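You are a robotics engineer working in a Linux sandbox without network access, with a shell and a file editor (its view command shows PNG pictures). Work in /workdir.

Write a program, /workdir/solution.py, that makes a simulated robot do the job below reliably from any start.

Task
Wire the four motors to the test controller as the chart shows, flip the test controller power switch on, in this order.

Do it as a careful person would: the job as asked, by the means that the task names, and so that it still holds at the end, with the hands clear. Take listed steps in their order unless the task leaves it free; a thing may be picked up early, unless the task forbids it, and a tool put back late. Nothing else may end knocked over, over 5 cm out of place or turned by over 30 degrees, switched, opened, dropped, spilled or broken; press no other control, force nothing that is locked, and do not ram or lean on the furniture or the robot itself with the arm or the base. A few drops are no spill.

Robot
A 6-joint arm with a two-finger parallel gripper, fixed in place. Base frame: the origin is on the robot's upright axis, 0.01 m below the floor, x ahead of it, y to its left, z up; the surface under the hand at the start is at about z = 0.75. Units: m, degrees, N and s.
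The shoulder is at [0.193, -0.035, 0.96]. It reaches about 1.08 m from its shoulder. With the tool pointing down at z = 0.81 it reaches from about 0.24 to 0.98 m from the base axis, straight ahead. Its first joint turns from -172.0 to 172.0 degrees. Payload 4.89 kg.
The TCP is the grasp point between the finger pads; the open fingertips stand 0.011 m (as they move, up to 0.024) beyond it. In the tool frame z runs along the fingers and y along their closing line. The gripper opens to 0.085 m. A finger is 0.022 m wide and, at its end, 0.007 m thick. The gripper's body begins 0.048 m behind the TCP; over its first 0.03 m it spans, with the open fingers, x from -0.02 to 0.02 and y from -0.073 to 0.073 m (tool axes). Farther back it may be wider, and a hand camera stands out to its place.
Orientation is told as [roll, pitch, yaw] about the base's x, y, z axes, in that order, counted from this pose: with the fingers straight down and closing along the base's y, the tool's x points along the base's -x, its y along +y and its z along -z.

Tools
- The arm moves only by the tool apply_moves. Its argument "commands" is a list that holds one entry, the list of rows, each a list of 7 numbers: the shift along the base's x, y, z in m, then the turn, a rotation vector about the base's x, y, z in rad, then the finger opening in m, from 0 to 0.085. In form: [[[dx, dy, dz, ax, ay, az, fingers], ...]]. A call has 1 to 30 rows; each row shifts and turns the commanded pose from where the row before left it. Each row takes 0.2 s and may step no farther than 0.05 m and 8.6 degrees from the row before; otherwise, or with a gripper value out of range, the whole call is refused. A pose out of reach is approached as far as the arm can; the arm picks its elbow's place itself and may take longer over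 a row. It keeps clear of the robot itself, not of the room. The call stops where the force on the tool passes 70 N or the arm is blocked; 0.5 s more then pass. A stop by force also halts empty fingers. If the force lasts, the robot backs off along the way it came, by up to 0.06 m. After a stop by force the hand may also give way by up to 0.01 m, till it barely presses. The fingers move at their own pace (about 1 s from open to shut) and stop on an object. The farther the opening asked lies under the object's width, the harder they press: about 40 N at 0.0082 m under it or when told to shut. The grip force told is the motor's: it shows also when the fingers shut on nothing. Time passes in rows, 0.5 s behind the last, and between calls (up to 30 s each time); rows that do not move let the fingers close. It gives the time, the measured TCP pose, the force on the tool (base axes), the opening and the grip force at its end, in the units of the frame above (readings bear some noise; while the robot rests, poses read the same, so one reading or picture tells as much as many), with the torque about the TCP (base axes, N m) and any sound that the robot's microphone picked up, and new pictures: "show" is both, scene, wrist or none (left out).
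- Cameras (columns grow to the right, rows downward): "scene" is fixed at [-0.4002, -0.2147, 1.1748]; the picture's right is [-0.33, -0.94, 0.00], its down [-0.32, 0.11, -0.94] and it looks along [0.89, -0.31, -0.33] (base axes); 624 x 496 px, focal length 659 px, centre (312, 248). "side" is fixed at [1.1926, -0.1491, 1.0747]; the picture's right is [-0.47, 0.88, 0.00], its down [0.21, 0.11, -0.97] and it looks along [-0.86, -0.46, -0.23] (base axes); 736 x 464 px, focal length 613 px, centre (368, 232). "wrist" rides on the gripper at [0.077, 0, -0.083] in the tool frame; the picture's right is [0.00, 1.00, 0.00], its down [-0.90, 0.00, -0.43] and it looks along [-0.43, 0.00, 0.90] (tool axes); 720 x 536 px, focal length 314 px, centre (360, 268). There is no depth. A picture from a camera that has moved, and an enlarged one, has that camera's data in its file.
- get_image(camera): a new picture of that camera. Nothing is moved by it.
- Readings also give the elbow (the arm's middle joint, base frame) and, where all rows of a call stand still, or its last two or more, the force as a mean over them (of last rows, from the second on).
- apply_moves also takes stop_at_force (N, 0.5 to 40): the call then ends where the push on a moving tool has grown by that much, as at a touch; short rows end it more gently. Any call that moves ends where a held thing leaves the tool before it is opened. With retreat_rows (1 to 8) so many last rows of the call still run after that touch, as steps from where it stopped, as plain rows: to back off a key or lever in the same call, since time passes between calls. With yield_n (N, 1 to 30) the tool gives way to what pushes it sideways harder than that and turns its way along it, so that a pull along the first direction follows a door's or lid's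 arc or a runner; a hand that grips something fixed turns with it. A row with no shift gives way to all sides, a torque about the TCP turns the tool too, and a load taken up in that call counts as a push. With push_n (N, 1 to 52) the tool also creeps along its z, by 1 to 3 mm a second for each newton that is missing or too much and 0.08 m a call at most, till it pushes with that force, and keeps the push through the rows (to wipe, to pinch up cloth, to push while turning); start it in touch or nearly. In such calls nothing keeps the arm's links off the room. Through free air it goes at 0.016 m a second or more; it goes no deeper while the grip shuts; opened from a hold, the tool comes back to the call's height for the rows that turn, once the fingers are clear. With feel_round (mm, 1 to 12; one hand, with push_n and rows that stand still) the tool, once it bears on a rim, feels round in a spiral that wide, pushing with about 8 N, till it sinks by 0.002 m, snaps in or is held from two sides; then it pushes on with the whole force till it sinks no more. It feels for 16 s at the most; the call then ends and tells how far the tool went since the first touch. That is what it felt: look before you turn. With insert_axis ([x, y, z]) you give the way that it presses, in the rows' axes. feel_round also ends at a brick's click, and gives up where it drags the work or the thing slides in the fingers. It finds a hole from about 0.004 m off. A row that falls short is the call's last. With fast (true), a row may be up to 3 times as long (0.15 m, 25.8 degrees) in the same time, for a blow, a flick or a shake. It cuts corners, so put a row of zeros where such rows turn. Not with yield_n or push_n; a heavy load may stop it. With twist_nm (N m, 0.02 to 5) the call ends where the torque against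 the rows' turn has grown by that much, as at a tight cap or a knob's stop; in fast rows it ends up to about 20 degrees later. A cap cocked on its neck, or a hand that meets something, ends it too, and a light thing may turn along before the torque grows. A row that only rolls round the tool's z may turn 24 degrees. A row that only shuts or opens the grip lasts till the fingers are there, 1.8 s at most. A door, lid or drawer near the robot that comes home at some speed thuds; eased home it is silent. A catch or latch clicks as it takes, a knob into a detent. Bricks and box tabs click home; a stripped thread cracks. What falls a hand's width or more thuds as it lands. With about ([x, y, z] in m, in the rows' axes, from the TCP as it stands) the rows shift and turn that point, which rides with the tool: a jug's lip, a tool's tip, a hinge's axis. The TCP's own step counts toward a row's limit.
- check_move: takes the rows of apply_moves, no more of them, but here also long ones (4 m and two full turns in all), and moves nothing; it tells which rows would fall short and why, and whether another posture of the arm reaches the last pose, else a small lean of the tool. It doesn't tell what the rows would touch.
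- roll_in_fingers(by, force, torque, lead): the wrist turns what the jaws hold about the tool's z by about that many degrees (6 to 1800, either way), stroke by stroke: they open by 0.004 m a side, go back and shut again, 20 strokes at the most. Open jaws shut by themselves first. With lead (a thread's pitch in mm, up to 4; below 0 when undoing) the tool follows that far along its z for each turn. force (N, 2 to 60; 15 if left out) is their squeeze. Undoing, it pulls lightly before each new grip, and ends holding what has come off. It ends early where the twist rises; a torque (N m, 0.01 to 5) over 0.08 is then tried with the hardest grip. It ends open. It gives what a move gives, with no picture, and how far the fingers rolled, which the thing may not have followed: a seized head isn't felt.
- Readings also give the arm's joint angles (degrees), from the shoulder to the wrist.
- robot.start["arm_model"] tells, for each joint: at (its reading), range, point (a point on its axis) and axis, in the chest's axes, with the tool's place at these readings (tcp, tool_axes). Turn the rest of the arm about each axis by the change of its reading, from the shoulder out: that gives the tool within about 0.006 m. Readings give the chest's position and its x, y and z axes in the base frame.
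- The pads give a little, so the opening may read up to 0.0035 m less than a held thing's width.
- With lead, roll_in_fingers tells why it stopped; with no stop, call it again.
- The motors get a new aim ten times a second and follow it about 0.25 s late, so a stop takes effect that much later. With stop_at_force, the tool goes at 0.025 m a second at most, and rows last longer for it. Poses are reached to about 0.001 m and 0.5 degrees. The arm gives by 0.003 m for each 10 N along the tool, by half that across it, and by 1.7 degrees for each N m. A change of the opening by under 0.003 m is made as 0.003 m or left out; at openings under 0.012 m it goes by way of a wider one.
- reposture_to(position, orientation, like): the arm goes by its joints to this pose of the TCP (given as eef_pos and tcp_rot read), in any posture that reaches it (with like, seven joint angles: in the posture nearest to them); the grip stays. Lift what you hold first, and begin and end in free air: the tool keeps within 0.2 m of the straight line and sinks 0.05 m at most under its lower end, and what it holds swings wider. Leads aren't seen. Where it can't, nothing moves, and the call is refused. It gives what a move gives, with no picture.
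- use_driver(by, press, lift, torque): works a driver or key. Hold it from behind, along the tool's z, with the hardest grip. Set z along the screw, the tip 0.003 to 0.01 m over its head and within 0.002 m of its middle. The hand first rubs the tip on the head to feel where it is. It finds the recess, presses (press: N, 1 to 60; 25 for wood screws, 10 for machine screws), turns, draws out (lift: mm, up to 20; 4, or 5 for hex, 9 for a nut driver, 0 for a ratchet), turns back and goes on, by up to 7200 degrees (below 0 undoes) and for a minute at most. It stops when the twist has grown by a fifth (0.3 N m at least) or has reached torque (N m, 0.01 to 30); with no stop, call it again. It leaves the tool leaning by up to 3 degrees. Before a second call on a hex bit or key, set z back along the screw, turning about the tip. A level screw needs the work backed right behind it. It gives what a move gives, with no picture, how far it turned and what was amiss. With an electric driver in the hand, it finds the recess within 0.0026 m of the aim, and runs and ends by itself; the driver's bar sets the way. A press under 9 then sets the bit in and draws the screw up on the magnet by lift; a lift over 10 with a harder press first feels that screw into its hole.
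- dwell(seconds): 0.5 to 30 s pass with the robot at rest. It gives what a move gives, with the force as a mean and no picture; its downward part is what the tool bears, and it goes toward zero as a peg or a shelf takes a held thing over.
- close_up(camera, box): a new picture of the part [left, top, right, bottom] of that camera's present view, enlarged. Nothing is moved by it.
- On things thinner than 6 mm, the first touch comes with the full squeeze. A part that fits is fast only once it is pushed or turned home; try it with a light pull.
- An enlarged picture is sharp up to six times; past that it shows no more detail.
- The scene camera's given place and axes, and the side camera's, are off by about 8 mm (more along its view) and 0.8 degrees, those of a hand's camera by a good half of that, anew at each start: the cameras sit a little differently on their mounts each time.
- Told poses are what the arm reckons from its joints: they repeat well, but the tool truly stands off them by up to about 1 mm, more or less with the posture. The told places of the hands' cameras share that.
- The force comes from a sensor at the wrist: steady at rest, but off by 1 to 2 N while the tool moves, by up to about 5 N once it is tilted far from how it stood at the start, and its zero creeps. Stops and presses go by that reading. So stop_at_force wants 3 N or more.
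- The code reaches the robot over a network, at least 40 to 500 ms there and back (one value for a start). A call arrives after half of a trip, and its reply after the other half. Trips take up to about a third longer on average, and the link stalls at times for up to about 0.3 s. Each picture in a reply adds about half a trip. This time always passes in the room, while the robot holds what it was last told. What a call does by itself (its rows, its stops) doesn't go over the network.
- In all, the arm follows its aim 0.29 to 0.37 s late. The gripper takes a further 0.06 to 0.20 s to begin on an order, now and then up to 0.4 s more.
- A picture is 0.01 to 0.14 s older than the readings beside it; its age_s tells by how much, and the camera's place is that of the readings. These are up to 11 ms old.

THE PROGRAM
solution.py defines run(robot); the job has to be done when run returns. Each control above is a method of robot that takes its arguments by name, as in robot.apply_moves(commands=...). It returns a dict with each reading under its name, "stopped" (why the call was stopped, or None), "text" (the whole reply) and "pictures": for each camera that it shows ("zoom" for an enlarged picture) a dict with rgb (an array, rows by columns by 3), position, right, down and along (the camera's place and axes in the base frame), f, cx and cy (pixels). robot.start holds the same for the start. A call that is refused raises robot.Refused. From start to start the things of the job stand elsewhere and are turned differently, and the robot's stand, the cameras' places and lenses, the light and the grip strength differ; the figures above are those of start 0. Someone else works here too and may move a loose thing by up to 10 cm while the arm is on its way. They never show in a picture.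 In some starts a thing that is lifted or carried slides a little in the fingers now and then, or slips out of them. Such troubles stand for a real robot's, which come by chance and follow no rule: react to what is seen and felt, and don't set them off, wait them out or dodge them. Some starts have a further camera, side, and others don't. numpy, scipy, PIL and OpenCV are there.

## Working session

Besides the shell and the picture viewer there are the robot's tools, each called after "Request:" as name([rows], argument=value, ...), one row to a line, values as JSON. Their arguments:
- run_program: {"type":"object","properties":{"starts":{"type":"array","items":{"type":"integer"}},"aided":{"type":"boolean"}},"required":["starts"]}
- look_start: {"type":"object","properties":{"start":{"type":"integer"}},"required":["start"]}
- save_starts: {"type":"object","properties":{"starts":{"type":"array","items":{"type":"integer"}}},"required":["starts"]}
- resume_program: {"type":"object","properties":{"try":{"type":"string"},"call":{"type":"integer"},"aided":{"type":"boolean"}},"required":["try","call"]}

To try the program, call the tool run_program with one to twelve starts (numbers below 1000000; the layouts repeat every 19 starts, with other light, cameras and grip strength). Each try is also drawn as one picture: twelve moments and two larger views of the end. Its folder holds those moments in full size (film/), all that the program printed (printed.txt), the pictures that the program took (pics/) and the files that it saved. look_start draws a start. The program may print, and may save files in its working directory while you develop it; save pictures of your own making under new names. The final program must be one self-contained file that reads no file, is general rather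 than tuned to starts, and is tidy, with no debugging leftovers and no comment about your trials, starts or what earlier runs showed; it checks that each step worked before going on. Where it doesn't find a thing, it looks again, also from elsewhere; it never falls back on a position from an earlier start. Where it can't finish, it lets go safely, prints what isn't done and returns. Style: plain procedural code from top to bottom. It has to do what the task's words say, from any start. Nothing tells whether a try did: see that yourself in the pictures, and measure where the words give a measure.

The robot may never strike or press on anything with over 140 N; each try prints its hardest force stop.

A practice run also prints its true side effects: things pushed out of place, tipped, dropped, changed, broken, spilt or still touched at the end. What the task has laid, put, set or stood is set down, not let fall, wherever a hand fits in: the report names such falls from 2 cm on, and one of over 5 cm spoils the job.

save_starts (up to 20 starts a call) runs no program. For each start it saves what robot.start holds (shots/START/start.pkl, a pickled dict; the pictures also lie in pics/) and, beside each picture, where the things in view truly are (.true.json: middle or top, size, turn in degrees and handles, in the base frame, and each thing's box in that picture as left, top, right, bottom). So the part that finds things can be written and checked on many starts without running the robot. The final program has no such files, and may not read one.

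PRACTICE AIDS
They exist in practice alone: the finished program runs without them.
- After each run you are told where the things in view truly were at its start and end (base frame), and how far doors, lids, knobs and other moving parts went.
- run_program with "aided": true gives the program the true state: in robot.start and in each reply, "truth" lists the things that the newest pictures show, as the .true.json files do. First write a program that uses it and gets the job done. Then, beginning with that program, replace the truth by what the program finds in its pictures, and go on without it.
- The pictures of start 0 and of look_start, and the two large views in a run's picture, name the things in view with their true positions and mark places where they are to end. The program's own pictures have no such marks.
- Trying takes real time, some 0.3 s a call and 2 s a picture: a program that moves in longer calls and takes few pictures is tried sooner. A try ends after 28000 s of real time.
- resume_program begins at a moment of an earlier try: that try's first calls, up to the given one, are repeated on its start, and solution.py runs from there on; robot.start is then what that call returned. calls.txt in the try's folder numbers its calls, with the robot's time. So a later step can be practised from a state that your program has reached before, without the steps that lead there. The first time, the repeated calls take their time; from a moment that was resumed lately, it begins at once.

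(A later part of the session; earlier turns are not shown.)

```bash
cd /workdir && sed -n 330,700p main.py
```

```text
            continue
        weights = (np.clip((light - grey[window]) / (light - dark), 0, 1) * patch).ravel()
        pixels = np.mgrid[window][::-1].reshape(2, -1)
        centre = pixels @ weights / weights.sum()
        sides = np.sqrt(12 * np.linalg.eigvalsh(np.cov(pixels, aweights=weights, ddof=0)) + 1e-6)
        scale = pixels_per_metre(view, on_plane(view, centre, level))
        if weights.sum() > 0.72 * sides.prod() and 0.006 < sides[1] / scale < 0.02:
            found.append(centre)
    return np.array(found).reshape(-1, 2)


def find_socket_row(view):
    """The bench frame at which most dark patches of the view fall on sockets, or None."""
    level = ROUGH_BENCH_Z + SOCKET_Z
    points = on_plane(view, dark_mouths(view, level), level)
    best, best_score = None, 4.5
    for first, second in product(points, repeat=2):
        if np.cross(second - first, view.place - first)[2] <= 0:
            continue
        for left, right in combinations(SOCKET_X, 2):
            along = (second - first) / (right - left)
            scale = np.linalg.norm(along)
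            if right - left > 0.15 and 0.88 < scale < 1.12:
                expected = first + np.outer(SOCKET_X - left, along)
                misses = np.linalg.norm(expected[:, None] - points, axis=2).min(axis=1)
                score = np.maximum(1 - (misses / 0.005) ** 2, 0).sum()
                if score > best_score:
                    middle = view.place + (first - left * along - view.place) / scale
                    best, best_score = make_pose(middle - [0, 0, SOCKET_Z], bearing(along)), score
    return best


def set_frame(job, frame):
    job.aim = make_pose(into(frame, out_of(job.frame, job.aim[:3])), job.aim[3] + job.frame[3] - frame[3], *job.aim[4:])
    job.frame = frame


def calibrate(job):
    """Look at the sockets from several sides, and fit the bench frame together with the camera's mounting."""
    shots = []
    for x, turn, pitch, distance in ((0.0, 0, -30, 0.28), (-0.1, 35, -15, 0.30), (-0.13, 0, 0, 0.25),
                                     (0.0, 0, -8, 0.23), (0.13, 0, 0, 0.25), (0.1, -35, -15, 0.30)):
        if travel(job, viewpoint([x, 0, SOCKET_Z], distance, FACING + turn, pitch), WIDE):
            view = snapshot(job)
            mouths = dark_mouths(view, SOCKET_Z)
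            if len(mouths):
                shots.append((view.picture, cKDTree(mouths)))
    if len(shots) < 4:
        return False

    def expected(values):
        frame = make_pose(values[:3], np.degrees(values[3]))
        return np.array([project(as_view(picture, frame, values[4:]), SOCKETS) for picture, _ in shots])

    values = np.array([*job.frame[:3], np.radians(job.frame[3]), *job.mount])
    for tolerance in (16.0, 8.0, 4.0, 2.0):
        guess = expected(values)
        seen = np.array([tree.data[tree.query(pixels)[1]] for pixels, (_, tree) in zip(guess, shots)])
        matched = np.linalg.norm(seen - guess, axis=2) < tolerance
        values = least_squares(lambda v: np.append((expected(v) - seen)[matched], v[4:] * 25), values,
                               loss="soft_l1", f_scale=tolerance / 8, x_scale=1e-3).x
    close = np.linalg.norm(expected(values) - seen, axis=2) < 1.2
    if close.sum() < 4 * len(shots) or not close.any(axis=0).all():
        return False
    job.mount = values[4:]
    set_frame(job, make_pose(values[:3], np.degrees(values[3])))
    return True


def find_equipment(job):
    for area in guess_work_areas(job.robot):
        set_frame(job, np.zeros(6))
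        for distance, pitch in ((0.45, -22), (0.42, -10)):
            if travel(job, viewpoint(out_of(area, [0.2, 0, 0]), distance, area[3], pitch), WIDE):
                frame = find_socket_row(wide_view(job))
                if frame is not None:
                    set_frame(job, frame)
                    if calibrate(job):
                        return
                break
    raise RuntimeError("the controller and the motors were not found")


def measure_wood(job):
    if not travel(job, OVERVIEW, WIDE):
        raise RuntimeError("the bench can't be looked over")
    view = snapshot(job)
    pixels = project(view, lattice(np.linspace(-0.3, 0.3, 60), np.linspace(0.04, 0.24, 20), [0.0]))
    job.wood = tuple(float(np.median(sample(ratio, pixels))) for ratio in chroma(view.rgb))


def chart_colours(view, wood):
    """The colours of the eight line ends on the chart, in the order of the sockets, or None."""
    masks, lines = colour_masks(view.rgb, wood), {}
    for colour in COLOURS:
        rows, columns = np.nonzero(masks[colour])
        points = on_plane(view, np.column_stack([columns, rows]), 0.09)[:, :2]
        behind = (np.abs(points[:, 0]) < 0.42) & (points[:, 1] < -0.075) & (points[:, 1] > -0.42)
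        if behind.sum() < 50:
            return None
        labels = cv2.connectedComponents(cv2.dilate(masks[colour], disc(0.015 * view.f)))[1][rows, columns][behind]
        lines[colour] = points[behind][labels == np.bincount(labels).argmax()]
    corners = cv2.boxPoints(cv2.minAreaRect(np.concatenate(list(lines.values())).astype(np.float32) * 1000))
    along = max(corners[1] - corners[0], corners[2] - corners[1], key=np.linalg.norm)
    along = along / np.linalg.norm(along) * np.sign(along[0])
    ends = []
    for colour, points in lines.items():
        across, up = points @ along, points @ [along[1], -along[0]]
        left = across < (across.min() + across.max()) / 2
        for leg in (left, ~left):
            if leg.sum() < 10:
                return None
            ends.append((np.median(across[leg & (up > up[leg].max() - 0.02)]), colour))
    order = [colour for _, colour in sorted(ends)]
    distinct = np.diff(sorted(place for place, _ in ends)).min() > 0.012
    return order if distinct and set(order[2:6]) == set(COLOURS) else None


def read_chart(job):
    """Read the wiring from one place after another, until two readings agree."""
    readings = []
    for x, y, pitch in ((0.05, 0.04, -25), (-0.05, 0.04, -25), (0, -0.02, -15), (0.15, 0.04, -30), (-0.12, 0.0, -25),
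                        (0, 0.1, -35)):
        if travel(job, make_pose([x, y, 0.31], FACING, pitch), WIDE):
            order = chart_colours(wide_view(job), job.wood)
            if order and order in readings:
                return order
            readings.append(order)
    raise RuntimeError("the wiring chart could not be read")


# ---------------------------------------------------------------- finding plugs and leads

def outside(view, pose, corners, pixels):
    """How many pixels each of the pixels lies outside the outline of a convex part."""
    sides = ConvexHull(project(view, out_of(pose, corners))).equations
    return (pixels @ sides[:, :2].T + sides[:, 2]).max(axis=1)


def solid_parts(masks, colour, radius):
    """The colour's mask, closed over the places where other leads cross it."""
    others = np.max([masks[other] for other in COLOURS if other != colour], axis=0)
    closed = cv2.morphologyEx(masks[colour], cv2.MORPH_CLOSE, disc(radius))
    return masks[colour] | (closed & cv2.dilate(others, disc(max(radius / 4, 2))))


def body_outline(view, masks, colour, near, within):
    """The outline pixels of the plug body that shows nearest to a place, or None."""
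    scale = pixels_per_metre(view, near)
    solid = cv2.morphologyEx(solid_parts(masks, colour, 0.004 * scale), cv2.MORPH_CLOSE, disc(0.0006 * scale))
    thick = cv2.distanceTransform(solid, cv2.DIST_L2, 5) > 0.0048 * scale
    if not thick.any():
        return None
    labels, pixels = ndimage.label(thick)[0], np.argwhere(thick)
    distances = np.linalg.norm(pixels[:, ::-1] - project(view, near), axis=1)
    if distances.min() > within * scale:
        return None
    away = cv2.distanceTransform((labels != labels[tuple(pixels[distances.argmin()])]).astype(np.uint8), cv2.DIST_L2, 5)
    contours = cv2.findContours(solid & (away < 0.0066 * scale), cv2.RETR_EXTERNAL, cv2.CHAIN_APPROX_NONE)[0]
    outline = max(contours, key=len)[:, 0].astype(float)
    return outline[::max(len(outline) // 150, 1)]


def fit_pose(misfit, start, prior, slack, tolerance):
    """The pose with the least misfit in pixels, held near the prior; values without slack stay as they are."""
    free = np.asarray(slack) > 0
    slack = np.asarray(slack, float)[free]

    def pose_at(values):
        pose = prior.copy()
        pose[free] += values * slack
        return pose

    def residuals(values):
        errors = misfit(pose_at(values)) / tolerance
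        return np.append(np.sign(errors) * np.sqrt(np.log1p(errors ** 2)), values)

    result = least_squares(residuals, (start - prior)[free] / slack, method="lm", max_nfev=300)
    return pose_at(result.x), result.cost


def fit_body(view, outline, prior, slack):
    """The plug pose whose body fills the outline, and the share of the outline that agrees with it."""
    corners = body_corners()
    scale = pixels_per_metre(view, prior[:3])

    def misfit(pose):
        return outside(view, pose, corners, outline) + 0.5

    pose = prior.copy()
    middle = on_plane(view, (outline.min(axis=0) + outline.max(axis=0)) / 2, prior[2])
    pose[:2] = np.where(np.asarray(slack[:2]) > 0, middle[:2], prior[:2])
    for tolerance in (0.0015, 0.0004):
        pose, _ = fit_pose(misfit, pose, prior, slack, max(tolerance * scale, 0.8))
    return pose, float(np.mean(np.abs(misfit(pose)) < max(0.0007 * scale, 1.2)))


def share(view, mask, pose, points):
    return float(sample(mask, project(view, out_of(pose, points))).mean())


def body_share(view, mask, pose):
    return share(view, mask, pose, lattice(np.linspace(-0.011, 0.011, 8), (-0.005, 0, 0.005), (0.004,)))


def is_covered(view, masks, colour, pose):
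    """Whether another lead shows across the plug."""
    points = lattice(np.linspace(-0.012, 0.021, 23), np.linspace(-0.005, 0.005, 7), (0.003,))
    return sum(share(view, masks[other], pose, points) for other in COLOURS if other != colour) > 0.03


def lying_plug(view, masks, colour, near):
    """The pose of a plug that lies about there, with a score for how well body, white tip and tail show."""
    outline = body_outline(view, masks, colour, near, 0.01)
    if outline is None:
        return None, 0.0
    tip = lattice((0.017, 0.019, 0.021), (-0.004, 0, 0.004), (0.003,))
    tail = lattice((-0.018, -0.021, -0.024, -0.027), (-0.001, 0.001), (0.0,))
    best, best_score = None, 0.0
    for yaw in (0, 45, 90, 135):
        pose, agreement = fit_body(view, outline, make_pose(near, yaw), [0.05, 0.05, 0, 180, 0, 0])
        for turned in (pose, make_pose(pose[:3], pose[3] + 180)):
            score = (2 * agreement + 0.5 * share(view, masks["white"], turned, tip)
                     + 0.5 * share(view, masks[colour], turned, tail))
            if score > best_score:
                best, best_score = turned, score
    return best, best_score


def loose_plugs(view, masks, colour, region, seated):
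    """The poses of the colour's plugs that lie in the given region of the map."""
    pixels = project(view, MAP)
    solid = solid_parts(masks, colour, 0.004 * pixels_per_metre(view, [view.place[0], 0.15, 0]))
    depth = sample(cv2.distanceTransform(solid, cv2.DIST_L2, 5), pixels, 1) / pixels_per_metre(view, MAP) * region
    for socket in seated:
        shadow = on_plane(view, project(view, seated_pose(socket)[:3]), MAP[0, 0, 2])
        depth[np.linalg.norm(MAP - shadow, axis=2) < 0.017] = 0
    found = []
    while depth.max() > 0.0055 and len(found) < 5:
        cell = np.unravel_index(depth.argmax(), depth.shape)
        depth[np.linalg.norm(MAP - MAP[cell], axis=2) < 0.02] = 0
        found.append(lying_plug(view, masks, colour, on_plane(view, pixels[cell], BODY_HALF[2])))
    plugs = []
    for pose, score in sorted(found, key=lambda item: -item[1]):
        if score > 1.3 and all(np.linalg.norm(pose[:2] - other[:2]) > 0.015 for other in plugs):
            plugs.append(pose)
    return plugs[:2 - len(seated)]


def hanging_height(distance):
    """The height of a lead's middle so far along it from a plug that sits in a socket."""
    return np.interp(distance, [0.0, 0.03, 0.13, 0.18], [SOCKET_Z, 0.032, 0.007, 0.002])


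def trace_lead(view, seen, region, ends):
    """Points along the lead, LINK apart, from its first end to its last; unknown ends are its farthest points."""
    index = np.full(region.shape, -1)
    index[region] = np.arange(region.sum())
    cells, points = np.argwhere(region), MAP[region]
    cost = 1 / (0.04 + cv2.GaussianBlur(seen.astype(np.float32), (0, 0), 1.0)[region])
    padded, links = np.pad(index, 1, constant_values=-1), []
    for step in ((0, 1), (1, 0), (1, 1), (1, -1)):
        other = padded[tuple((cells + 1 + step).T)]
        own = np.nonzero(other >= 0)[0]
        links.append((own, other[own], np.hypot(*step) * (cost[own] + cost[other[own]])))
    starts, stops, lengths = (np.concatenate(part) for part in zip(*links))
    graph = sparse.csr_matrix((lengths, (starts, stops)), shape=(len(cells),) * 2)
    tails = [out_of(end, [TAIL_END, 0, 0]) for end in ends]
    nodes = [np.linalg.norm(points - on_plane(view, project(view, tail), points[0, 2]), axis=1).argmin()
             for tail in tails]
    while len(nodes) < 2:
        far = dijkstra(graph, directed=False, indices=nodes[0] if nodes else cost.argmin())
        nodes.append(np.where(np.isfinite(far) & (seen[region] > 0), far, -1).argmax())
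    previous = dijkstra(graph, directed=False, indices=nodes[1], return_predecessors=True)[1]
    chain = [nodes[0]]
    while previous[chain[-1]] >= 0:
        chain.append(previous[chain[-1]])
    path = ndimage.gaussian_filter1d(points[chain], 2.0, axis=0, mode="nearest")
    run = np.append(0, np.cumsum(np.linalg.norm(np.diff(path, axis=0), axis=1)))
    heights = path[:, 2]
    for tail, distance in zip(tails, (run, run[-1] - run)):
        if tail[2] > SOCKET_Z / 2:
            heights = np.maximum(heights, hanging_height(distance))
    path = view.place + (path - view.place) * ((heights - view.place[2]) / (path[:, 2] - view.place[2]))[:, None]
    marks = np.linspace(0, run[-1], max(int(round(run[-1] / LINK)), 1) + 1)
    return np.column_stack([np.interp(marks, run, path[:, axis]) for axis in range(3)])


def find_leads(job, view):
    """Each lead's loose plugs, its course and the bench that it covers.  Sockets seen empty are struck off."""
    masks, pixels = colour_masks(view.rgb, job.wood), project(view, MAP)
    knob = project(view, SWITCH_PIVOT + lattice((-0.02, 0.02), (-0.008, 0.008), (0.005, 0.032)))
    cv2.fillConvexPoly(masks["red"], cv2.convexHull(knob.astype(np.int32)), 0)
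    for socket in sorted(job.seated):
        pose = seated_pose(socket)
        in_view = body_share(view, np.ones_like(masks["red"]), pose) == 1
        if in_view and body_share(view, masks[job.wiring[socket]], pose) < 0.35:
            job.seated.discard(socket)
    leads = {}
    for colour in COLOURS:
        seen = sample(masks[colour], pixels)
        if seen.sum() < 40:
            continue
        labels = cv2.connectedComponents(cv2.dilate(seen, disc(0.024 / CELL)))[1]
        region = labels == np.bincount(labels[seen > 0]).argmax()
        seated = [socket for socket in sorted(job.seated) if job.wiring[socket] == colour]
        plugs = loose_plugs(view, masks, colour, region, seated) if len(seated) < 2 else []
        path = trace_lead(view, seen, region, [seated_pose(socket) for socket in seated] + plugs)
        leads[colour] = SimpleNamespace(colour=colour, seated=seated, plugs=plugs, path=path,
                                        covered=[is_covered(view, masks, colour, plug) for plug in plugs],
                                        points=MAP[region & (seen > 0)])
    return leads


# ---------------------------------------------------------------- room for the hand

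def equipment_boxes():
    """Boxes that stand on the bench, as x, y, yaw, half length, half width and height."""
    boxes = [[0, -0.036, 0, 0.116, 0.036, 0.065], [0, -0.036, 0, 0.137, 0.011, 0.006],
             [*SWITCH_PIVOT[:2], 0, 0.022, 0.012, 0.098]]
    for x in SOCKET_X[list(MOTORS)]:
        boxes += [[x, -0.036, 0, 0.028, 0.036, 0.021], [x, -0.006, 0, 0.013, 0.006, 0.047],
                  [x, -0.032, 0, 0.022, 0.022, 0.062], [x, -0.032, 0, 0.015, 0.015, 0.079]]
    return boxes


def obstacles(leads, but_plug=None, but_lead=None):
    boxes = equipment_boxes()
    for lead in leads.values():
        for plug in lead.plugs + [seated_pose(socket) for socket in lead.seated]:
            if plug is not but_plug:
                boxes.append([*plug[:2], plug[3], 0.022, BODY_HALF[1], plug[2] + BODY_HALF[1]])
        if lead is not but_lead:
            boxes += [[x, y, 0, 0.005, 0.005, z + 0.002] for x, y, z in lead.path if z > 0.01]
    return np.array(boxes)


def hand_points(opening):
    """Points on the underside of the fingers, their links, the palm and the camera."""
    inner, across = opening / 2, np.linspace(-1, 1, 5)
    parts = [lattice(0.011 * across, (inner, inner + 0.007), (0.0,)),
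             lattice(0.009 * across, (inner + 0.014,), (0.005,)),
             lattice(0.0195 * across, (inner, inner + 0.016), (0.038,)),
             lattice(0.02 * across, (0.0, 0.02, 0.04), (0.072,)),
             lattice((-0.105, -0.085, -0.065, -0.04, 0.04), (0.0, 0.025), (0.092,))]
    for y, z in np.linspace([inner + 0.031, 0.044], [0.067, 0.09], 7):
        parts.append(lattice((-0.014, 0.0, 0.014), (y,), (z,)))
    points = np.concatenate(parts)
    return np.concatenate([points, points * [1, -1, 1]])


def clearance(boxes, pose, points):
    """The least gap between the boxes and the points of a hand at that pose; below zero where they meet."""
    boxes = boxes[np.linalg.norm(boxes[:, :2] - pose[:2], axis=1) < boxes[:, 3] + 0.16]
    points = out_of(pose, points)
    x, y = points[:, :1] - boxes[:, 0], points[:, 1:2] - boxes[:, 1]
    cos, sin = np.cos(np.radians(boxes[:, 2])), np.sin(np.radians(boxes[:, 2]))
    beside = np.maximum(np.abs(x * cos + y * sin) - boxes[:, 3], np.abs(y * cos - x * sin) - boxes[:, 4])
    return float(np.maximum(beside, points[:, 2:] - boxes[:, 5]).min(initial=0.05))


def reachable_turn(job, pose):
    """The pose with the wrist wound so that it can be reached from above, or None."""
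    nearest = FACING + wrap(pose[3] - FACING)
    for yaw in (nearest, nearest - 360 * np.sign(nearest - FACING)):
        turned = make_pose(pose[:3], yaw, *pose[4:])
        if in_reach(job, turned) and in_reach(job, at_height(turned, TRAVEL_Z)):
            return turned
    return None
```

```bash
cd /workdir && sed -n 700,1300p main.py
```

```text
def plug_grasp(job, plug):
    place = out_of(make_pose(plug[:3], plug[3]), [-GRIP_SETBACK, 0, 0])
    return reachable_turn(job, make_pose([*place[:2], max(GRIP_Z, plug[2] - 0.005)], plug[3], LEAN))


def setbacks(job, colour, place, radius):
    """How often work on this lead has failed near that place."""
    return sum(name == colour and np.linalg.norm(where[:2] - place[:2]) < radius for name, where in job.failures)


# ---------------------------------------------------------------- drawing a plug into the open by its lead

def lead_grasps(job, leads, lead, path):
    """Places where the fingers fit round the lead, as cost, index along the path and hand pose, best first."""
    boxes, hand = obstacles(leads), hand_points(AROUND_LEAD)
    foreign = np.concatenate([other.points for other in leads.values() if other is not lead] + [np.ones((1, 3))])
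    grasps = []
    for index in range(2, len(path) - 3):
        if path[index, 2] > 0.008:
            continue
        yaw = bearing(path[index - 1] - path[index + 1])
        near = np.abs(into(make_pose(path[index], yaw), foreign))
        crowding = max(0.004 - np.maximum(near[:, 0] - 0.011, near[:, 1] - 0.015).min(), 0.0)
        options = []
        for turn, roll in product((0, 180), (0, 10, -10)):
            pose = reachable_turn(job, make_pose([*path[index, :2], 0.001], yaw + turn, 0, roll))
            room = -1.0 if pose is None else clearance(boxes, pose, hand)
            if room > 0.003:
                options.append((0.01 * abs(roll) + abs(pose[3] - FACING) / 9000 - 5 * min(room, 0.008), pose))
        if options:
            cost, pose = min(options, key=lambda option: option[0])
            cost += 0.5 * LINK * abs(index - 3) + 25 * crowding + 0.1 * setbacks(job, lead.colour, pose, 0.02)
            grasps.append((cost, index, pose))
    return sorted(grasps, key=lambda grasp: grasp[0])


def trailed_plugs(chain, shifts):
    """Where the plug at the head of a chain of points comes to lie when its last point is drawn by each shift."""
    lengths = np.linalg.norm(np.diff(chain, axis=0), axis=1)
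    chains = np.repeat(chain[None], len(shifts), axis=0)
    for _ in range(25):
        chains[:, -1] += shifts / 25
        for index in reversed(range(len(lengths))):
            link = chains[:, index] - chains[:, index + 1]
            stretch = np.linalg.norm(link, axis=1, keepdims=True) / max(lengths[index], 1e-6)
            chains[:, index] = chains[:, index + 1] + link / np.maximum(stretch, 1.0)
    return [make_pose([*drawn[0], BODY_HALF[2]], bearing(drawn[0] - drawn[1])) for drawn in chains]


def resting_cost(job, plug, boxes, hand, foreign):
    """How awkward a plug that lay there would be to pick up."""
    grasp = plug_grasp(job, plug)
    astray = max(abs(plug[0]) - 0.25, 0) + 6 * max(plug[1] - 0.22, 0) + 2 * max(0.1 - plug[1], 0)
    if grasp is None:
        return 0.6 + astray + abs(plug[0])
    edge = not all(in_reach(job, shifted(grasp, x, y)) for x, y in ((-0.03, 0.02), (0.03, -0.02)))
    return (astray + 0.15 * edge + 12 * (0.02 - min(clearance(boxes, grasp, hand), 0.02))
            + 3 * (0.03 - min(foreign.query(plug[:2])[0], 0.03)))


def other_leads(leads, lead):
    points = [other.points[:, :2] for other in leads.values() if other is not lead]
    return cKDTree(np.concatenate(points + [np.ones((1, 2))]))


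def plan_drawing(job, leads, lead, plug):
    """Where to take the lead and where to draw it so that its plug, seen or not, comes to lie free; or None."""
    path = lead.path
    if plug is None or np.linalg.norm(path[0] - plug[:3]) > np.linalg.norm(path[-1] - plug[:3]):
        path = path[::-1]
    boxes, foreign = obstacles(leads, plug), other_leads(leads, lead)
    open_hand, shut_hand = hand_points(AROUND_PLUG), hand_points(AROUND_LEAD)
    head = make_pose(3 * path[0] - 2 * path[1], bearing(path[0] - path[1])) if plug is None else plug
    shifts = np.array([[length * np.cos(angle), length * np.sin(angle)]
                       for length in (0.04, 0.07, 0.1, 0.14, 0.19, 0.25) for angle in np.arange(16) * np.pi / 8])
    plans, tried = [], []
    for cost, index, grasp in lead_grasps(job, leads, lead, path):
        if len(tried) == 5 or any(abs(index - other) < 4 for other in tried):
            continue
        tried.append(index)
        for shift, trailed in zip(shifts, trailed_plugs(np.vstack([head[:2], path[:index + 1, :2]]), shifts)):
            goal = make_pose([*(grasp[:2] + shift), GRIP_Z], grasp[3])
            taut = np.linalg.norm(goal[:2] - path[-1, :2]) - (LEAD_LENGTH - index * LINK)
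            if (not 0.07 < goal[1] < 0.23 or (lead.seated and taut > -0.035)
                    or np.linalg.norm(trailed[:2] - head[:2]) < 0.025
                    or not (in_reach(job, goal) and in_reach(job, at_height(goal, TRAVEL_Z)))
                    or clearance(boxes, goal, shut_hand) < 0.005):
                continue
            outcomes = [trailed] + [shifted(head, *shift)] * (index * LINK < 0.06)
            worst = max(resting_cost(job, outcome, boxes, open_hand, foreign) for outcome in outcomes)
            plans.append((cost + worst + 0.4 * np.linalg.norm(shift), grasp, goal))
    return min(plans, key=lambda plan: plan[0])[1:] if plans else None


def safe_height(boxes, route, lowest):
    """The least height, from `lowest` up, at which the hand passes along the route."""
    hand = hand_points(2 * BODY_HALF[1])
    poses = np.concatenate([np.linspace(a, b, 2 + int(np.linalg.norm((b - a)[:2]) / 0.008 + abs(b - a)[3] / 10))
                            for a, b in zip(route, route[1:])])
    for height in np.arange(lowest, TRAVEL_Z, 0.006):
        if all(clearance(boxes, at_height(pose, height), hand) > 0.002 for pose in poses):
            return height
    return TRAVEL_Z


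def draw_lead(job, leads, lead, plug, grasp, goal):
    if not travel(job, at_height(grasp, HOVER_Z), AROUND_LEAD):
        raise RuntimeError("the lead is out of reach")
    view = close_view(job, grasp[:3], 0.12)
    rows, columns = np.nonzero(colour_masks(view.rgb, job.wood)[lead.colour])
    level = make_pose(grasp[:3], grasp[3])
    seen = into(level, on_plane(view, np.column_stack([columns, rows]), 0.003))
    seen = seen[(np.abs(seen[:, 0]) < 0.008) & (np.abs(seen[:, 1]) < 0.009)]
    if len(seen) < 100:
        raise RuntimeError("the lead is no longer where it was seen")
    grasp = make_pose(out_of(level, [0, np.median(seen[:, 1]), 0]), *grasp[3:])
    if clearance(np.array(equipment_boxes()), grasp, hand_points(AROUND_LEAD)) < 0.001:
        raise RuntimeError("there is no room to take the lead")
    move(job, [at_height(grasp, 0.025)], step=0.015)
    move(job, [at_height(grasp, 0.006)], guard=6.0)
    move(job, [at_height(grasp, -0.002)], step=0.001, guard=4.0, pressing=True)
    touch = hand_pose(job)[2]
    if touch > 0.007:
        raise RuntimeError("something lies in the fingers' way")
    move(job, [at_height(grasp, touch + 0.0005 - AROUND_LEAD / 2 * abs(np.sin(np.radians(grasp[5]))))], pressing=True)
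    if not 0.0008 < set_fingers(job, SHUT) < 0.0065:
        raise RuntimeError("the fingers missed the lead")
    height = safe_height(obstacles(leads, plug, lead), [grasp, goal], 0.018)
    route = find_route(job, [at_height(grasp, height)], at_height(goal, height), [goal])
    if route is None or not move(job, route, step=0.02, guard=6.0):
        raise RuntimeError("the lead could not be drawn all the way")
    set_fingers(job, AROUND_LEAD)


# ---------------------------------------------------------------- plugging in

def pick_plug(job, leads, lead, plug):
    """Look at the plug from close by, take it, and return its pose in the hand as it should then be."""
    if not travel(job, at_height(plug_grasp(job, plug), HOVER_Z), AROUND_PLUG):
        raise RuntimeError("the plug is out of reach")
    view = close_view(job, plug[:3], 0.11)
    masks = colour_masks(view.rgb, job.wood)
    outline = body_outline(view, masks, lead.colour, plug[:3], 0.01)
    if outline is None:
        raise RuntimeError("the plug is no longer where it was seen")
    fits = [fit_body(view, outline, make_pose([*plug[:2], z], plug[3], 0, roll), [0.02, 0.02, 0.0008, 30, 2, 2])
            for z, roll in ((BODY_HALF[2], 0), (BODY_HALF[1], 90))]
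    seen, agreement = max(fits, key=lambda fit: fit[1])
    grasp = plug_grasp(job, seen)
    if agreement < 0.45 or grasp is None or abs(grasp[3] - job.aim[3]) > 30:
        raise RuntimeError("the plug does not lie as it was seen")
    if is_covered(view, masks, lead.colour, seen):
        raise RuntimeError("another lead lies across the plug")
    if clearance(obstacles(leads, plug), grasp, hand_points(AROUND_PLUG)) < 0.001:
        raise RuntimeError("there is no room to take the plug")
    move(job, [at_height(grasp, grasp[2] + 0.022)], step=0.015)
    if not move(job, [grasp], step=0.004, guard=6.0) and hand_pose(job)[2] > grasp[2] + 0.003:
        raise RuntimeError("something lies in the fingers' way")
    hand = hand_pose(job)
    set_fingers(job, SHUT)
    return make_pose(into(hand, seen[:3]) * [1, 0, 1], 0, seen[4] - hand[4])


def holds_plug(job):
    return abs(job.reply["opening"] - 2 * BODY_HALF[1]) < 0.002


def sharp_edges(view, pixels, normals, reach):
    """The pixels moved along their normals to the strongest change of colour, and which of them found one."""
    steps = np.arange(-reach, reach + 0.25, 0.5)
    lines = pixels[:, None] + steps[:, None] * normals[:, None]
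    smooth = cv2.GaussianBlur(view.rgb.astype(np.float32), (0, 0), 0.9)
    change = sum(np.gradient(sample(smooth[..., channel], lines, 1), axis=1) ** 2 for channel in range(3))
    peak = steps[change.argmax(axis=1)]
    weights = change ** 2 * (np.abs(steps - peak[:, None]) <= 2) + 1e-9
    found = (change.max(axis=1) > 4.0) & (np.abs(peak) < reach - 1)
    return pixels + normals * (weights @ steps / weights.sum(axis=1))[:, None], found


def outline_samples(view, pose, corners):
    points = project(view, out_of(pose, corners))
    hull, pixels, normals = ConvexHull(points), [], []
    for (a, b), side in zip(points[hull.simplices], hull.equations):
        count = int(np.linalg.norm(b - a) / 4)
        pixels += [a + (b - a) * (step + 0.5) / count for step in range(count)]
        normals += [side[:2]] * count
    return np.array(pixels), np.array(normals)


def held_plug(job, view, colour, expected):
    """The pose of the held plug in the hand.  The pads fix its sides, but it may slide or tip between them."""
    hand = hand_pose(job)
    view = SimpleNamespace(**{**vars(view), "place": into(hand, view.place), "axes": axes_of(hand).T @ view.axes})
    masks = colour_masks(view.rgb, job.wood)
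    outline = body_outline(view, masks, colour, expected[:3], 0.012)
    if outline is None or not holds_plug(job):
        raise RuntimeError("the plug is not in the fingers")
    slack = [0.004, 0.001, 0.001, 0.5, 4, 0]
    pose, agreement = fit_body(view, outline, expected, slack)
    if agreement < 0.45 or is_covered(view, masks, colour, pose):
        raise RuntimeError("the plug does not sit cleanly in the fingers")
    scale, body, tip = pixels_per_metre(view, pose[:3]), body_corners(), tip_corners()
    tail = lattice((-0.013, -0.04), (0.0045, -0.0045), (0.004, -0.008))
    for reach in (0.0012 * scale, 0.0006 * scale):
        pixels, normals = outline_samples(view, pose, body)
        top = on_plane(view, pixels, pose[2] + 0.006)
        at_pads = (np.abs(top[:, 0]) < 0.0125) & (np.abs(top[:, 1] - pose[1]) > 0.007)
        body_edges, found = sharp_edges(view, pixels, normals, reach)
        body_edges = body_edges[found & ~at_pads & (outside(view, pose, tail, pixels) > 0)]
        pixels, normals = outline_samples(view, pose, tip)
        tip_edges, found = sharp_edges(view, pixels, normals, reach)
        tip_edges = tip_edges[found & (outside(view, pose, body, pixels) > 5)]
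        pose, _ = fit_pose(lambda p: np.append(outside(view, p, body, body_edges), outside(view, p, tip, tip_edges)),
                           pose, expected, slack, 0.8)
    return pose


def offering_pose(held, mouth, gap):
    """The hand pose that holds the plug's tip level, so far in front of the socket's mouth."""
    pose = make_pose(mouth + [0, gap, 0], FACING, np.clip(-held[4], -22, 1))
    return make_pose(out_of(pose, -out_of(held, [TIP_END, 0, 0])), *pose[3:])


def fit_to_insert(held):
    """Whether the plug is held firmly and straight enough, and stands far enough out of the fingers to go home."""
    home = offering_pose(held, np.zeros(3), -TIP_LENGTH)
    return abs(home[4] + held[4]) < 4 and 0.0125 < home[1] < 0.027 and -0.003 < held[2] < 0.014


def carry(job, leads, lead, plug, goal):
    """Carry the held plug low over the bench, turning it only where the hand is clear of the equipment."""
    start = job.aim
    clear = shifted(start, y=max(min(0.09, goal[1]) - start[1], 0.0))
    if not in_reach(job, at_height(clear, CARRY_Z)):
        clear = shifted(clear, x=-0.05 * np.sign(clear[0]))
    route = find_route(job, [at_height(start, CARRY_Z), at_height(clear, CARRY_Z)], at_height(goal, CARRY_Z))
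    if route is None:
        raise RuntimeError("there is no way to carry the plug")
    height = safe_height(obstacles(leads, plug, lead), [start] + route, CARRY_Z)
    if not move(job, [at_height(pose, height) for pose in [start] + route], step=0.03, guard=6.0):
        raise RuntimeError("the lead caught on something" if holds_plug(job) else "the plug slipped out")


def free_spot(job, leads, lead, plug):
    """A hand pose near the present one at which the held plug can be laid down and taken up again."""
    boxes, hand, foreign = obstacles(leads, plug), hand_points(AROUND_PLUG), other_leads(leads, lead)
    spots = []
    for x, y in product(job.aim[0] + np.arange(-0.12, 0.121, 0.02), np.arange(0.09, 0.23, 0.02)):
        spot = make_pose([x, y, BODY_HALF[2]], job.aim[3])
        if all(np.linalg.norm(spot[:3] - SOCKETS[socket]) < LEAD_LENGTH - 0.03 for socket in lead.seated):
            cost = resting_cost(job, spot, boxes, hand, foreign) + 0.5 * np.linalg.norm(spot[:2] - job.aim[:2])
            spots.append((cost, make_pose([x, y, CARRY_Z], job.aim[3], LEAN)))
    return min(spots, key=lambda item: item[0])[1] if spots else job.aim


def lay_flat(job, leads, lead, plug):
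    """Tip a plug that was taken lying on its narrow side, so that it settles on a broad one."""
    spot = free_spot(job, leads, lead, plug)
    carry(job, leads, lead, plug, spot)
    boxes, hand = np.array(equipment_boxes()), hand_points(AROUND_PLUG)
    job.tip_side = -job.tip_side
    for roll in (45 * job.tip_side, -45 * job.tip_side):
        tipped = make_pose([*spot[:2], 0.018], spot[3], 0, roll)
        if in_reach(job, tipped) and clearance(boxes, tipped, np.vstack([hand, hand + [0, 0, 0.1]])) > 0.015:
            move(job, [at_height(tipped, HOVER_Z), tipped], step=0.01, guard=6.0)
            set_fingers(job, AROUND_PLUG)
            move(job, [at_height(tipped, 0.07), at_height(spot, TRAVEL_Z)], step=0.02)
            return
    raise RuntimeError("there is no room to tip the plug")


def socket_mouth(view, socket):
    """The socket's mouth as this view shows it, so that errors common to plug and socket drop out."""
    mouth = SOCKETS[socket]
    xs, zs = np.meshgrid(np.arange(-90, 91) * 1e-4, np.arange(-65, 66) * 1e-4)
    face = sample(view.rgb.astype(np.float32).min(axis=2), project(view, mouth + np.stack([xs, 0 * xs, zs], -1)), 1)
    pattern = np.pad(np.zeros((63, 123), np.float32), 10, constant_values=1)
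    scores = cv2.matchTemplate(face, pattern, cv2.TM_CCOEFF_NORMED)
    _, score, _, (column, row) = cv2.minMaxLoc(scores)
    if score < 0.6:
        return mouth
    return mouth + np.array([column - scores.shape[1] // 2, 0, row - scores.shape[0] // 2]) * 1e-4


def tip_depth(job, held):
    return -out_of(hand_pose(job), out_of(held, [TIP_END, 0, 0]))[1]


def press_home(job, colour, socket, held, touching):
    """Press harder step by step, through the give of the arm, till the plug snaps in; then ease off."""
    home = False
    for depth in (0.015, 0.0185, 0.0215):
        finished = move(job, [shifted(touching, y=-depth)] * 2, step=0.002, pressing=True)
        home = any(sound in str(job.reply.get("heard")) for sound in ("snap", "click"))
        if home or not finished or np.linalg.norm(job.reply["force"]) > 50:
            break
    move(job, [shifted(job.aim, y=hand_pose(job)[1] - job.aim[1] - 0.0005)], step=0.003, pressing=True)
    if not home:
        held = held_plug(job, close_view(job, seated_pose(socket)[:3], 0.07), colour, held)
        home = tip_depth(job, held) > TIP_LENGTH - 0.0012
    return home


def leave_socket(job):
    set_fingers(job, AROUND_PLUG)
    move(job, [shifted(job.aim, y=0.004, z=0.02), at_height(shifted(job.aim, y=0.008), TRAVEL_Z)], step=0.02)


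def insert(job, colour, socket, held):
    """Line the plug up by sight, feel whether its tip enters, and press it home; False if it needs a new grip."""
    for x, z in ((0, 0), (0, 0.0015), (0, -0.0015), (0.0015, 0), (-0.0015, 0), (0, 0.003), (0, -0.003)):
        if not move(job, [offering_pose(held, SOCKETS[socket], 0.014)] * 2, step=0.02, guard=8.0):
            raise RuntimeError("the way to the socket is blocked" if holds_plug(job) else "the plug slipped out")
        view = close_view(job, SOCKETS[socket] + [0, 0.028, 0], 0.08)
        held = held_plug(job, view, colour, held)
        if not fit_to_insert(held):
            return False
        touching = offering_pose(held, socket_mouth(view, socket) + [x, 0, z], 0.0)
        move(job, [shifted(touching, y=0.004)], step=0.004)
        move(job, [shifted(touching, y=-0.0055)] * 2, step=0.002, pressing=True)
        if not holds_plug(job):
            raise RuntimeError("the plug slipped out")
        if tip_depth(job, held) > 0.001:
            home = press_home(job, colour, socket, held, touching)
            if home or tip_depth(job, held) > 0.003:
                job.seated.add(socket)
                leave_socket(job)
                if not home:
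                    check_seats(job, [socket])
                return True
        move(job, [shifted(touching, y=0.006)], step=0.004)
    return False


def plug_in(job, leads, lead, plug, socket):
    held = pick_plug(job, leads, lead, plug)
    if abs(job.reply["opening"] - 2 * BODY_HALF[2]) < 0.0015:
        lay_flat(job, leads, lead, plug)
        return
    if not holds_plug(job):
        raise RuntimeError("the fingers did not close on the plug alone")
    stages = [offering_pose(held, SOCKETS[socket], gap) for gap in (0.085, 0.07, 0.055, 0.04, 0.025)]
    stage = next((pose for pose in stages if in_reach(job, at_height(pose, HOVER_Z))), stages[-1])
    carry(job, leads, lead, plug, stage)
    held = held_plug(job, close_view(job, out_of(job.aim, held[:3]), 0.075), lead.colour, held)
    if not (fit_to_insert(held) and insert(job, lead.colour, socket, held)):
        spot = free_spot(job, leads, lead, plug)
        carry(job, leads, lead, plug, make_pose(spot[:3], spot[3], np.clip(-held[4], -20, 10)))
        raise RuntimeError("the plug needs a new grip")


def let_go(job):
    """Set down whatever the fingers hold, away from the sockets, and open them."""
    if job.opening != SHUT:
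        return
    holding = job.reply["opening"] > 0.002
    if holding and job.aim[2] > 0.012:
        if job.aim[1] < 0.06 and abs(job.aim[3] - FACING) < 10:
            move(job, [shifted(job.aim, y=0.06 - job.aim[1])], step=0.01, guard=15.0)
        boxes, hand = np.array(equipment_boxes()), hand_points(AROUND_PLUG)
        heights = [z for z in np.arange(GRIP_Z, job.aim[2], 0.004) if clearance(boxes, at_height(job.aim, z), hand) > 0]
        if heights:
            move(job, [at_height(job.aim, heights[0])], step=0.003, guard=5.0)
    set_fingers(job, AROUND_PLUG if job.reply["opening"] > 0.008 else AROUND_LEAD)


def seat_gap(job, view, masks, socket):
    """How far the plug's body stands off its socket, or None if there is no plug of the right colour."""
    pose = seated_pose(socket)
    outline = body_outline(view, masks, job.wiring[socket], pose[:3], 0.005)
    if outline is None:
        return None
    seen, agreement = fit_body(view, outline, pose, [0.001, 0.01, 0.0001, 1, 1, 0])
    gap = seen[1] - pose[1]
    return gap if agreement > 0.45 and -0.003 < gap < TIP_LENGTH else None


def press_again(job, socket, gap):
    """Take a new grip on a plug that sits part way in its socket, and press it home."""
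    grasp = make_pose(seated_pose(socket)[:3] + [0, gap + GRIP_SETBACK + 0.002, -0.007], FACING, LEAN)
    if travel(job, shifted(grasp, z=0.03), AROUND_PLUG) and move(job, [grasp], step=0.005, guard=6.0):
        set_fingers(job, SHUT)
        try:
            if holds_plug(job):
                held = make_pose(into(grasp, seated_pose(socket)[:3] + [0, gap, 0]), 0, -LEAN)
                press_home(job, job.wiring[socket], socket, held, shifted(grasp, y=TIP_LENGTH - gap))
        finally:
            leave_socket(job)


def check_seats(job, sockets):
    """Look at these sockets from close by, and press loose plugs again.  True if all were home."""
    home = True
    for socket in sockets:
        if not travel(job, make_pose([SOCKET_X[socket], 0.0, TRAVEL_Z], FACING, LEAN), WIDE):
            raise RuntimeError("a socket can't be looked at")
        view = close_view(job, seated_pose(socket)[:3], 0.1)
        gap = seat_gap(job, view, colour_masks(view.rgb, job.wood), socket)
        if gap is None:
            job.seated.discard(socket)
        elif gap > 0.002:
            press_again(job, socket, gap)
        home = home and gap is not None and gap <= 0.002
    return home


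def socket_for(job, lead, plug):
    """The lead's free socket; of two, the one on this plug's side."""
    free = [socket for socket, colour in enumerate(job.wiring) if colour == lead.colour and socket not in job.seated]
    far_end = max(lead.path[[0, -1]], key=lambda end: np.linalg.norm(end - out_of(plug, [TAIL_END, 0, 0])))
    return free[0] if plug[0] < far_end[0] else free[-1]


def open_tasks(job, leads):
    """Loose plugs as lead, plug and whether it can be taken as it lies, in the order in which to see to them.

    Leads near the sockets come first, as the others would come to lie over them; a lead once begun is finished.
    """
    tasks, hand = [], hand_points(AROUND_PLUG)
    for lead in leads.values():
        rank = (0.5 * (lead.path[:, 1].mean() + lead.path[:, 1].min()) - 0.3 * len(lead.seated)
                + 0.03 * max(setbacks(job, lead.colour, np.zeros(2), np.inf) - 2, 0))
        for plug, covered in zip(lead.plugs, lead.covered):
            grasp = plug_grasp(job, plug)
            room = -1.0 if grasp is None else clearance(obstacles(leads, plug), grasp, hand)
            ready = room > 0.003 and not covered and setbacks(job, lead.colour, plug, 0.012) < 2
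            later = 0.01 * (socket_for(job, lead, plug) not in MOTORS) if ready else 0.04
            tasks.append((rank + later, lead, plug, ready))
        if len(lead.plugs) + len(lead.seated) < 2:
            tasks.append((rank + 0.06, lead, None, False))
    return [task[1:] for task in sorted(tasks, key=lambda task: task[0])]


def survey(job):
    """Look over the leads, from further places too while a plug is missing."""
    best, best_count = {}, -1
    for x, y in ((0, 0), (0.14, -0.04), (-0.14, -0.04), (0, 0.06)):
        if travel(job, shifted(OVERVIEW, x, y), WIDE):
            leads = find_leads(job, wide_view(job))
            count = sum(len(lead.plugs) + len(lead.seated) for lead in leads.values())
            if count > best_count:
                best, best_count = leads, count
            if count == len(SOCKETS):
                break
    return best


def advance(job, leads):
    """Plug in one plug, or draw one into the open.  A step that fails is noted, and the hand is freed."""
    for lead, plug, ready in open_tasks(job, leads):
        plan = None if ready else plan_drawing(job, leads, lead, plug)
        if ready or plan:
            try:
                if ready:
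                    plug_in(job, leads, lead, plug, socket_for(job, lead, plug))
                else:
                    draw_lead(job, leads, lead, plug, *plan)
            except RuntimeError as trouble:
                print(f"{lead.colour} lead: {trouble}; looking again")
                job.failures.append((lead.colour, plug if ready else plan[0]))
                let_go(job)
            return True
    return False


def wire_motors(job):
    idle = 0
    for _ in range(60):
        leads = survey(job)
        if len(job.seated) == len(SOCKETS):
            if check_seats(job, range(len(SOCKETS))):
                return
            idle += 1
        elif not advance(job, leads):
            job.failures.clear()
            idle += 1
        if idle > 5:
            break
    raise RuntimeError("not every plug could be brought home")


# ---------------------------------------------------------------- the power switch

def switch_knob(job):
    """Where the switch's red knob is; it leans towards -x when the power is on."""
    for y, pitch in ((0.0, LEAN), (0.03, -20)):
        if travel(job, make_pose([SWITCH_PIVOT[0], y, 0.135], FACING, pitch), WIDE):
            view = close_view(job, SWITCH_PIVOT + [0, 0, 0.018], 0.09)
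            rows, columns = np.nonzero(colour_masks(view.rgb, job.wood)["red"])
            points = on_plane(view, np.column_stack([columns, rows]), SWITCH_PIVOT[1], axis=1)
            points = points[np.linalg.norm(points - SWITCH_PIVOT - [0, 0, 0.02], axis=1) < 0.02]
            if len(points) > 200:
                return points.mean(axis=0)
    raise RuntimeError("the power switch was not found")


def switch_on(job):
    """Push the knob over with the side of the shut fingers, a little farther each time that it stays off."""
    for overtravel in (0.001, 0.004, 0.008, 0.012, None):
        knob = switch_knob(job)
        if knob[0] < SWITCH_PIVOT[0] - 0.005:
            return
        if overtravel is None:
            break
        start = make_pose([knob[0] + 0.028, knob[1], SWITCH_PIVOT[2] + 0.017], 0.0 + FACING)
        end = shifted(start, x=SWITCH_PIVOT[0] + 0.003 - overtravel - start[0])
        if travel(job, at_height(start, TRAVEL_Z), SHUT) and set_fingers(job, SHUT) < 0.002:
            if move(job, [start], step=0.01, guard=6.0):
                move(job, [end], step=0.002, guard=min(15.0 + 2500 * overtravel, 40.0), pressing=True)
            move(job, [shifted(job.aim, x=0.008), at_height(shifted(job.aim, x=0.008), TRAVEL_Z)], step=0.015)
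    raise RuntimeError("the power switch did not go over")


def run(robot):
    job = SimpleNamespace(robot=robot, reply=robot.start, frame=np.zeros(6), mount=np.zeros(6), aim=None,
                          opening=WIDE, wood=None, wiring=None, seated=set(), failures=[], tip_side=1)
    job.aim = hand_pose(job)
    try:
        find_equipment(job)
        measure_wood(job)
        job.wiring = read_chart(job)
        wire_motors(job)
        switch_on(job)
        print("All four motors are wired and the controller is on.")
    except (RuntimeError, robot.Refused) as trouble:
        print(f"Not done: {trouble}. {len(job.seated)} of {len(SOCKETS)} plugs are in; the power is not switched on.")
        let_go(job)
    if job.wood is not None:
        travel(job, OVERVIEW, WIDE)
```

```bash
cd /workdir && cat t_find.py && cat mont.py && cat base.py && ls runs | head -40 && ls shots/0 shots/0/pics; cat shots/0/pics/*scene*.true.json | head -c 3000
```

```text
import pickle,json,glob,sys,time
from main import *
np.set_printoptions(precision=4,suppress=True,linewidth=170)
def true_frame(T):
    sw=[t for t in T if 'switch' in t['name']][0]
    n=-np.array(sw['axis']);n/=np.linalg.norm(n);u=np.array([n[1],-n[0],0])
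    return make_pose(np.array(sw['pivot'])+0.06*u+0.035*n-[0,0,0.064],bearing(u))
def truth(s): return sum([json.load(open(f))['things'] for f in glob.glob(f'shots/{s}/pics/*.true.json')],[])
if __name__=='__main__':
  for s in sorted(int(d.split('/')[1]) for d in glob.glob('shots/*')):
    d=pickle.load(open(f'shots/{s}/start.pkl','rb'));F=true_frame(truth(s));out=[]
    for cams in (('scene',),('side',),('scene','side')):
        if not all(c in d['pictures'] for c in cams): continue
        g=guess_work_areas(SimpleNamespace(start={'pictures':{c:d['pictures'][c] for c in cams}}))
        out.append((len(g),into(F,g[0][:3])[:2].round(2).tolist(),round(g[0][3]-F[3])))
    print(s,out)
import sys, cv2, numpy as np
def mont(ims, cols, out, size=(720,536), names=None):
    L=[]
    for i,im in enumerate(ims):
        if isinstance(im,str):
            nm=im.split('/')[-1]; im=cv2.imread(im)
        else: nm=names[i] if names else ''
        im=cv2.resize(im,size,interpolation=cv2.INTER_AREA); cv2.putText(im,nm,(5,18),0,0.55,(0,255,255),1); L.append(im)
    while len(L)%cols: L.append(np.zeros_like(L[0]))
    cv2.imwrite(out,np.vstack([np.hstack(L[i:i+cols]) for i in range(0,len(L),cols)]))
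if __name__=='__main__':
    w=int(sys.argv[3]); mont(sys.argv[4:],int(sys.argv[2]),sys.argv[1],(w,w*536//720))
import numpy as np, pickle
from scipy.spatial.transform import Rotation as Rot

R0 = np.diag([-1.0, 1.0, -1.0])
S = {}
LOG = []

def rot_of(r):
    return Rot.from_euler('xyz', r['tcp_rot'], degrees=True).as_matrix() @ R0

def tool_rot(yaw, pitch=0.0, roll=0.0):
    return Rot.from_euler('xyz', [roll, pitch, yaw], degrees=True).as_matrix() @ R0

def init(robot):
    S['r'] = robot.start; S['p'] = np.array(robot.start['eef_pos']); S['R'] = rot_of(robot.start)

def show(tag):
    r = S['r']
    print(tag, ' | '.join(l for l in r['text'].split('\n') if not l.startswith(('chest', 'elbow', 'joint'))))

def go(robot, p, R, f, step=0.04, still=0, **kw):
    d = np.array(p) - S['p']
    w = Rot.from_matrix(R @ S['R'].T).as_rotvec()
    n = int(max(1, np.ceil(np.linalg.norm(d) / step), np.ceil(np.degrees(np.linalg.norm(w)) / 8)))
    rows = [[*(d / n), *(w / n), f]] * n + [[0] * 6 + [f]] * still
    S['r'] = robot.apply_moves(commands=[[[float(v) for v in x] for x in rows]], **kw)
    S['p'] = np.array(p, float); S['R'] = R
    show('want %s' % np.round(p, 4))
    return S['r']

def snap(robot, box=None, cam='wrist'):
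    r = robot.get_image(camera=cam) if box is None else robot.close_up(camera=cam, box=[int(b) for b in box])
    LOG.append((dict(S['r']), r))
    return r

def look(robot, target, dist, R, f=0.085):
    along = R @ np.array([-0.43, 0, 0.903])
    go(robot, np.array(target) - along * dist - R @ np.array([0.077, 0, -0.083]), R, f, still=2)
002_start0
003_start0
004_start0
005_start1
005_start10
005_start13
005_start14
005_start15
005_start16
005_start18
005_start3
005_start6
005_start7
005_start8
005_start9
006_start10
006_start16
007_start10
008_start0
shots/0:
pics
start.pkl

shots/0/pics:
000_scene.json
000_scene.png
000_scene.true.json
000_side.json
000_side.png
000_side.true.json
000_wrist.json
000_wrist.png
000_wrist.true.json
{"time_s": 0.0, "things": [{"name": "red lead", "centre": [0.364, -0.605, 0.753], "corners": [[0.166, -0.568, 0.757], [0.562, -0.628, 0.757], [0.562, -0.628, 0.757], [0.166, -0.568, 0.757]], "top_z": 0.757, "box": [341, 277, 426, 406]}, {"name": "red plug", "centre": [0.586, -0.631, 0.757], "size": [0.018, 0.014, 0.037], "yaw": -97.0, "tilt": 90, "foot_top_z": [0.75, 0.764], "box": [331, 266, 346, 280]}, {"name": "red plug", "centre": [0.143, -0.566, 0.757], "size": [0.018, 0.014, 0.037], "yaw": 86.0, "tilt": 90, "foot_top_z": [0.75, 0.764], "box": [421, 404, 448, 432]}, {"name": "green lead", "centre": [0.499, -0.447, 0.754], "corners": [[0.3, -0.481, 0.757], [0.3, -0.481, 0.757], [0.699, -0.423, 0.757], [0.699, -0.423, 0.757]], "top_z": 0.757, "box": [204, 263, 312, 364]}, {"name": "green plug", "centre": [0.722, -0.421, 0.757], "size": [0.018, 0.014, 0.037], "yaw": -84.0, "tilt": 90, "foot_top_z": [0.75, 0.764], "box": [195, 254, 209, 267]}, {"name": "green plug", "centre": [0.277, -0.485, 0.757], "size": [0.018, 0.014, 0.037], "yaw": 102.0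, "tilt": 90, "foot_top_z": [0.75, 0.764], "box": [309, 360, 335, 382]}, {"name": "blue lead", "centre": [0.479, -0.564, 0.753], "corners": [[0.286, -0.619, 0.758], [0.286, -0.619, 0.758], [0.677, -0.529, 0.757], [0.677, -0.529, 0.757]], "top_z": 0.758, "box": [266, 261, 414, 352]}, {"name": "blue plug", "centre": [0.701, -0.525, 0.757], "size": [0.018, 0.014, 0.037], "yaw": -80.0, "tilt": 90, "foot_top_z": [0.75, 0.764], "box": [253, 252, 269, 264]}, {"name": "blue plug", "centre": [0.265, -0.63, 0.757], "size": [0.018, 0.014, 0.037], "yaw": 116.0, "tilt": 88, "foot_top_z": [0.75, 0.765], "box": [414, 346, 445, 367]}, {"name": "yellow lead", "centre": [0.353, -0.458, 0.753], "corners": [[0.155, -0.442, 0.757], [0.55, -0.47, 0.757], [0.55, -0.47, 0.757], [0.155, -0.442, 0.757]], "top_z": 0.757, "box": [252, 291, 325, 434]}, {"name": "yellow plug", "centre": [0.573, -0.465, 0.757], "size": [0.018, 0.014, 0.037], "yaw": -78.0, "tilt": 90, "foot_top_z": [0.75, 0.764], "box": [238, 280, 256, 295]}, {"name": "yellow plug", "centre": [0.131, -0.442, 0.757], "size": [0.018, 0.014, 0.037], "yaw": 92.0, "tilt": 90, "foot_top_z": [0.75, 0.764], "box": [320, 431, 347, 462]}, {"name": "test controller power switch", "centre": [0.387, -0.722, 0.832], "handles": [[0.388, -0.722, 0.833]], "moves": "turns", "axis": [0.08, -1.0, 0.0], "pivot": [0.38, -0.723, 0.814], "now": -22.0, "shut_open": [-22.0, 22.0], "box": [443, 257, 452, 275]}]}
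```

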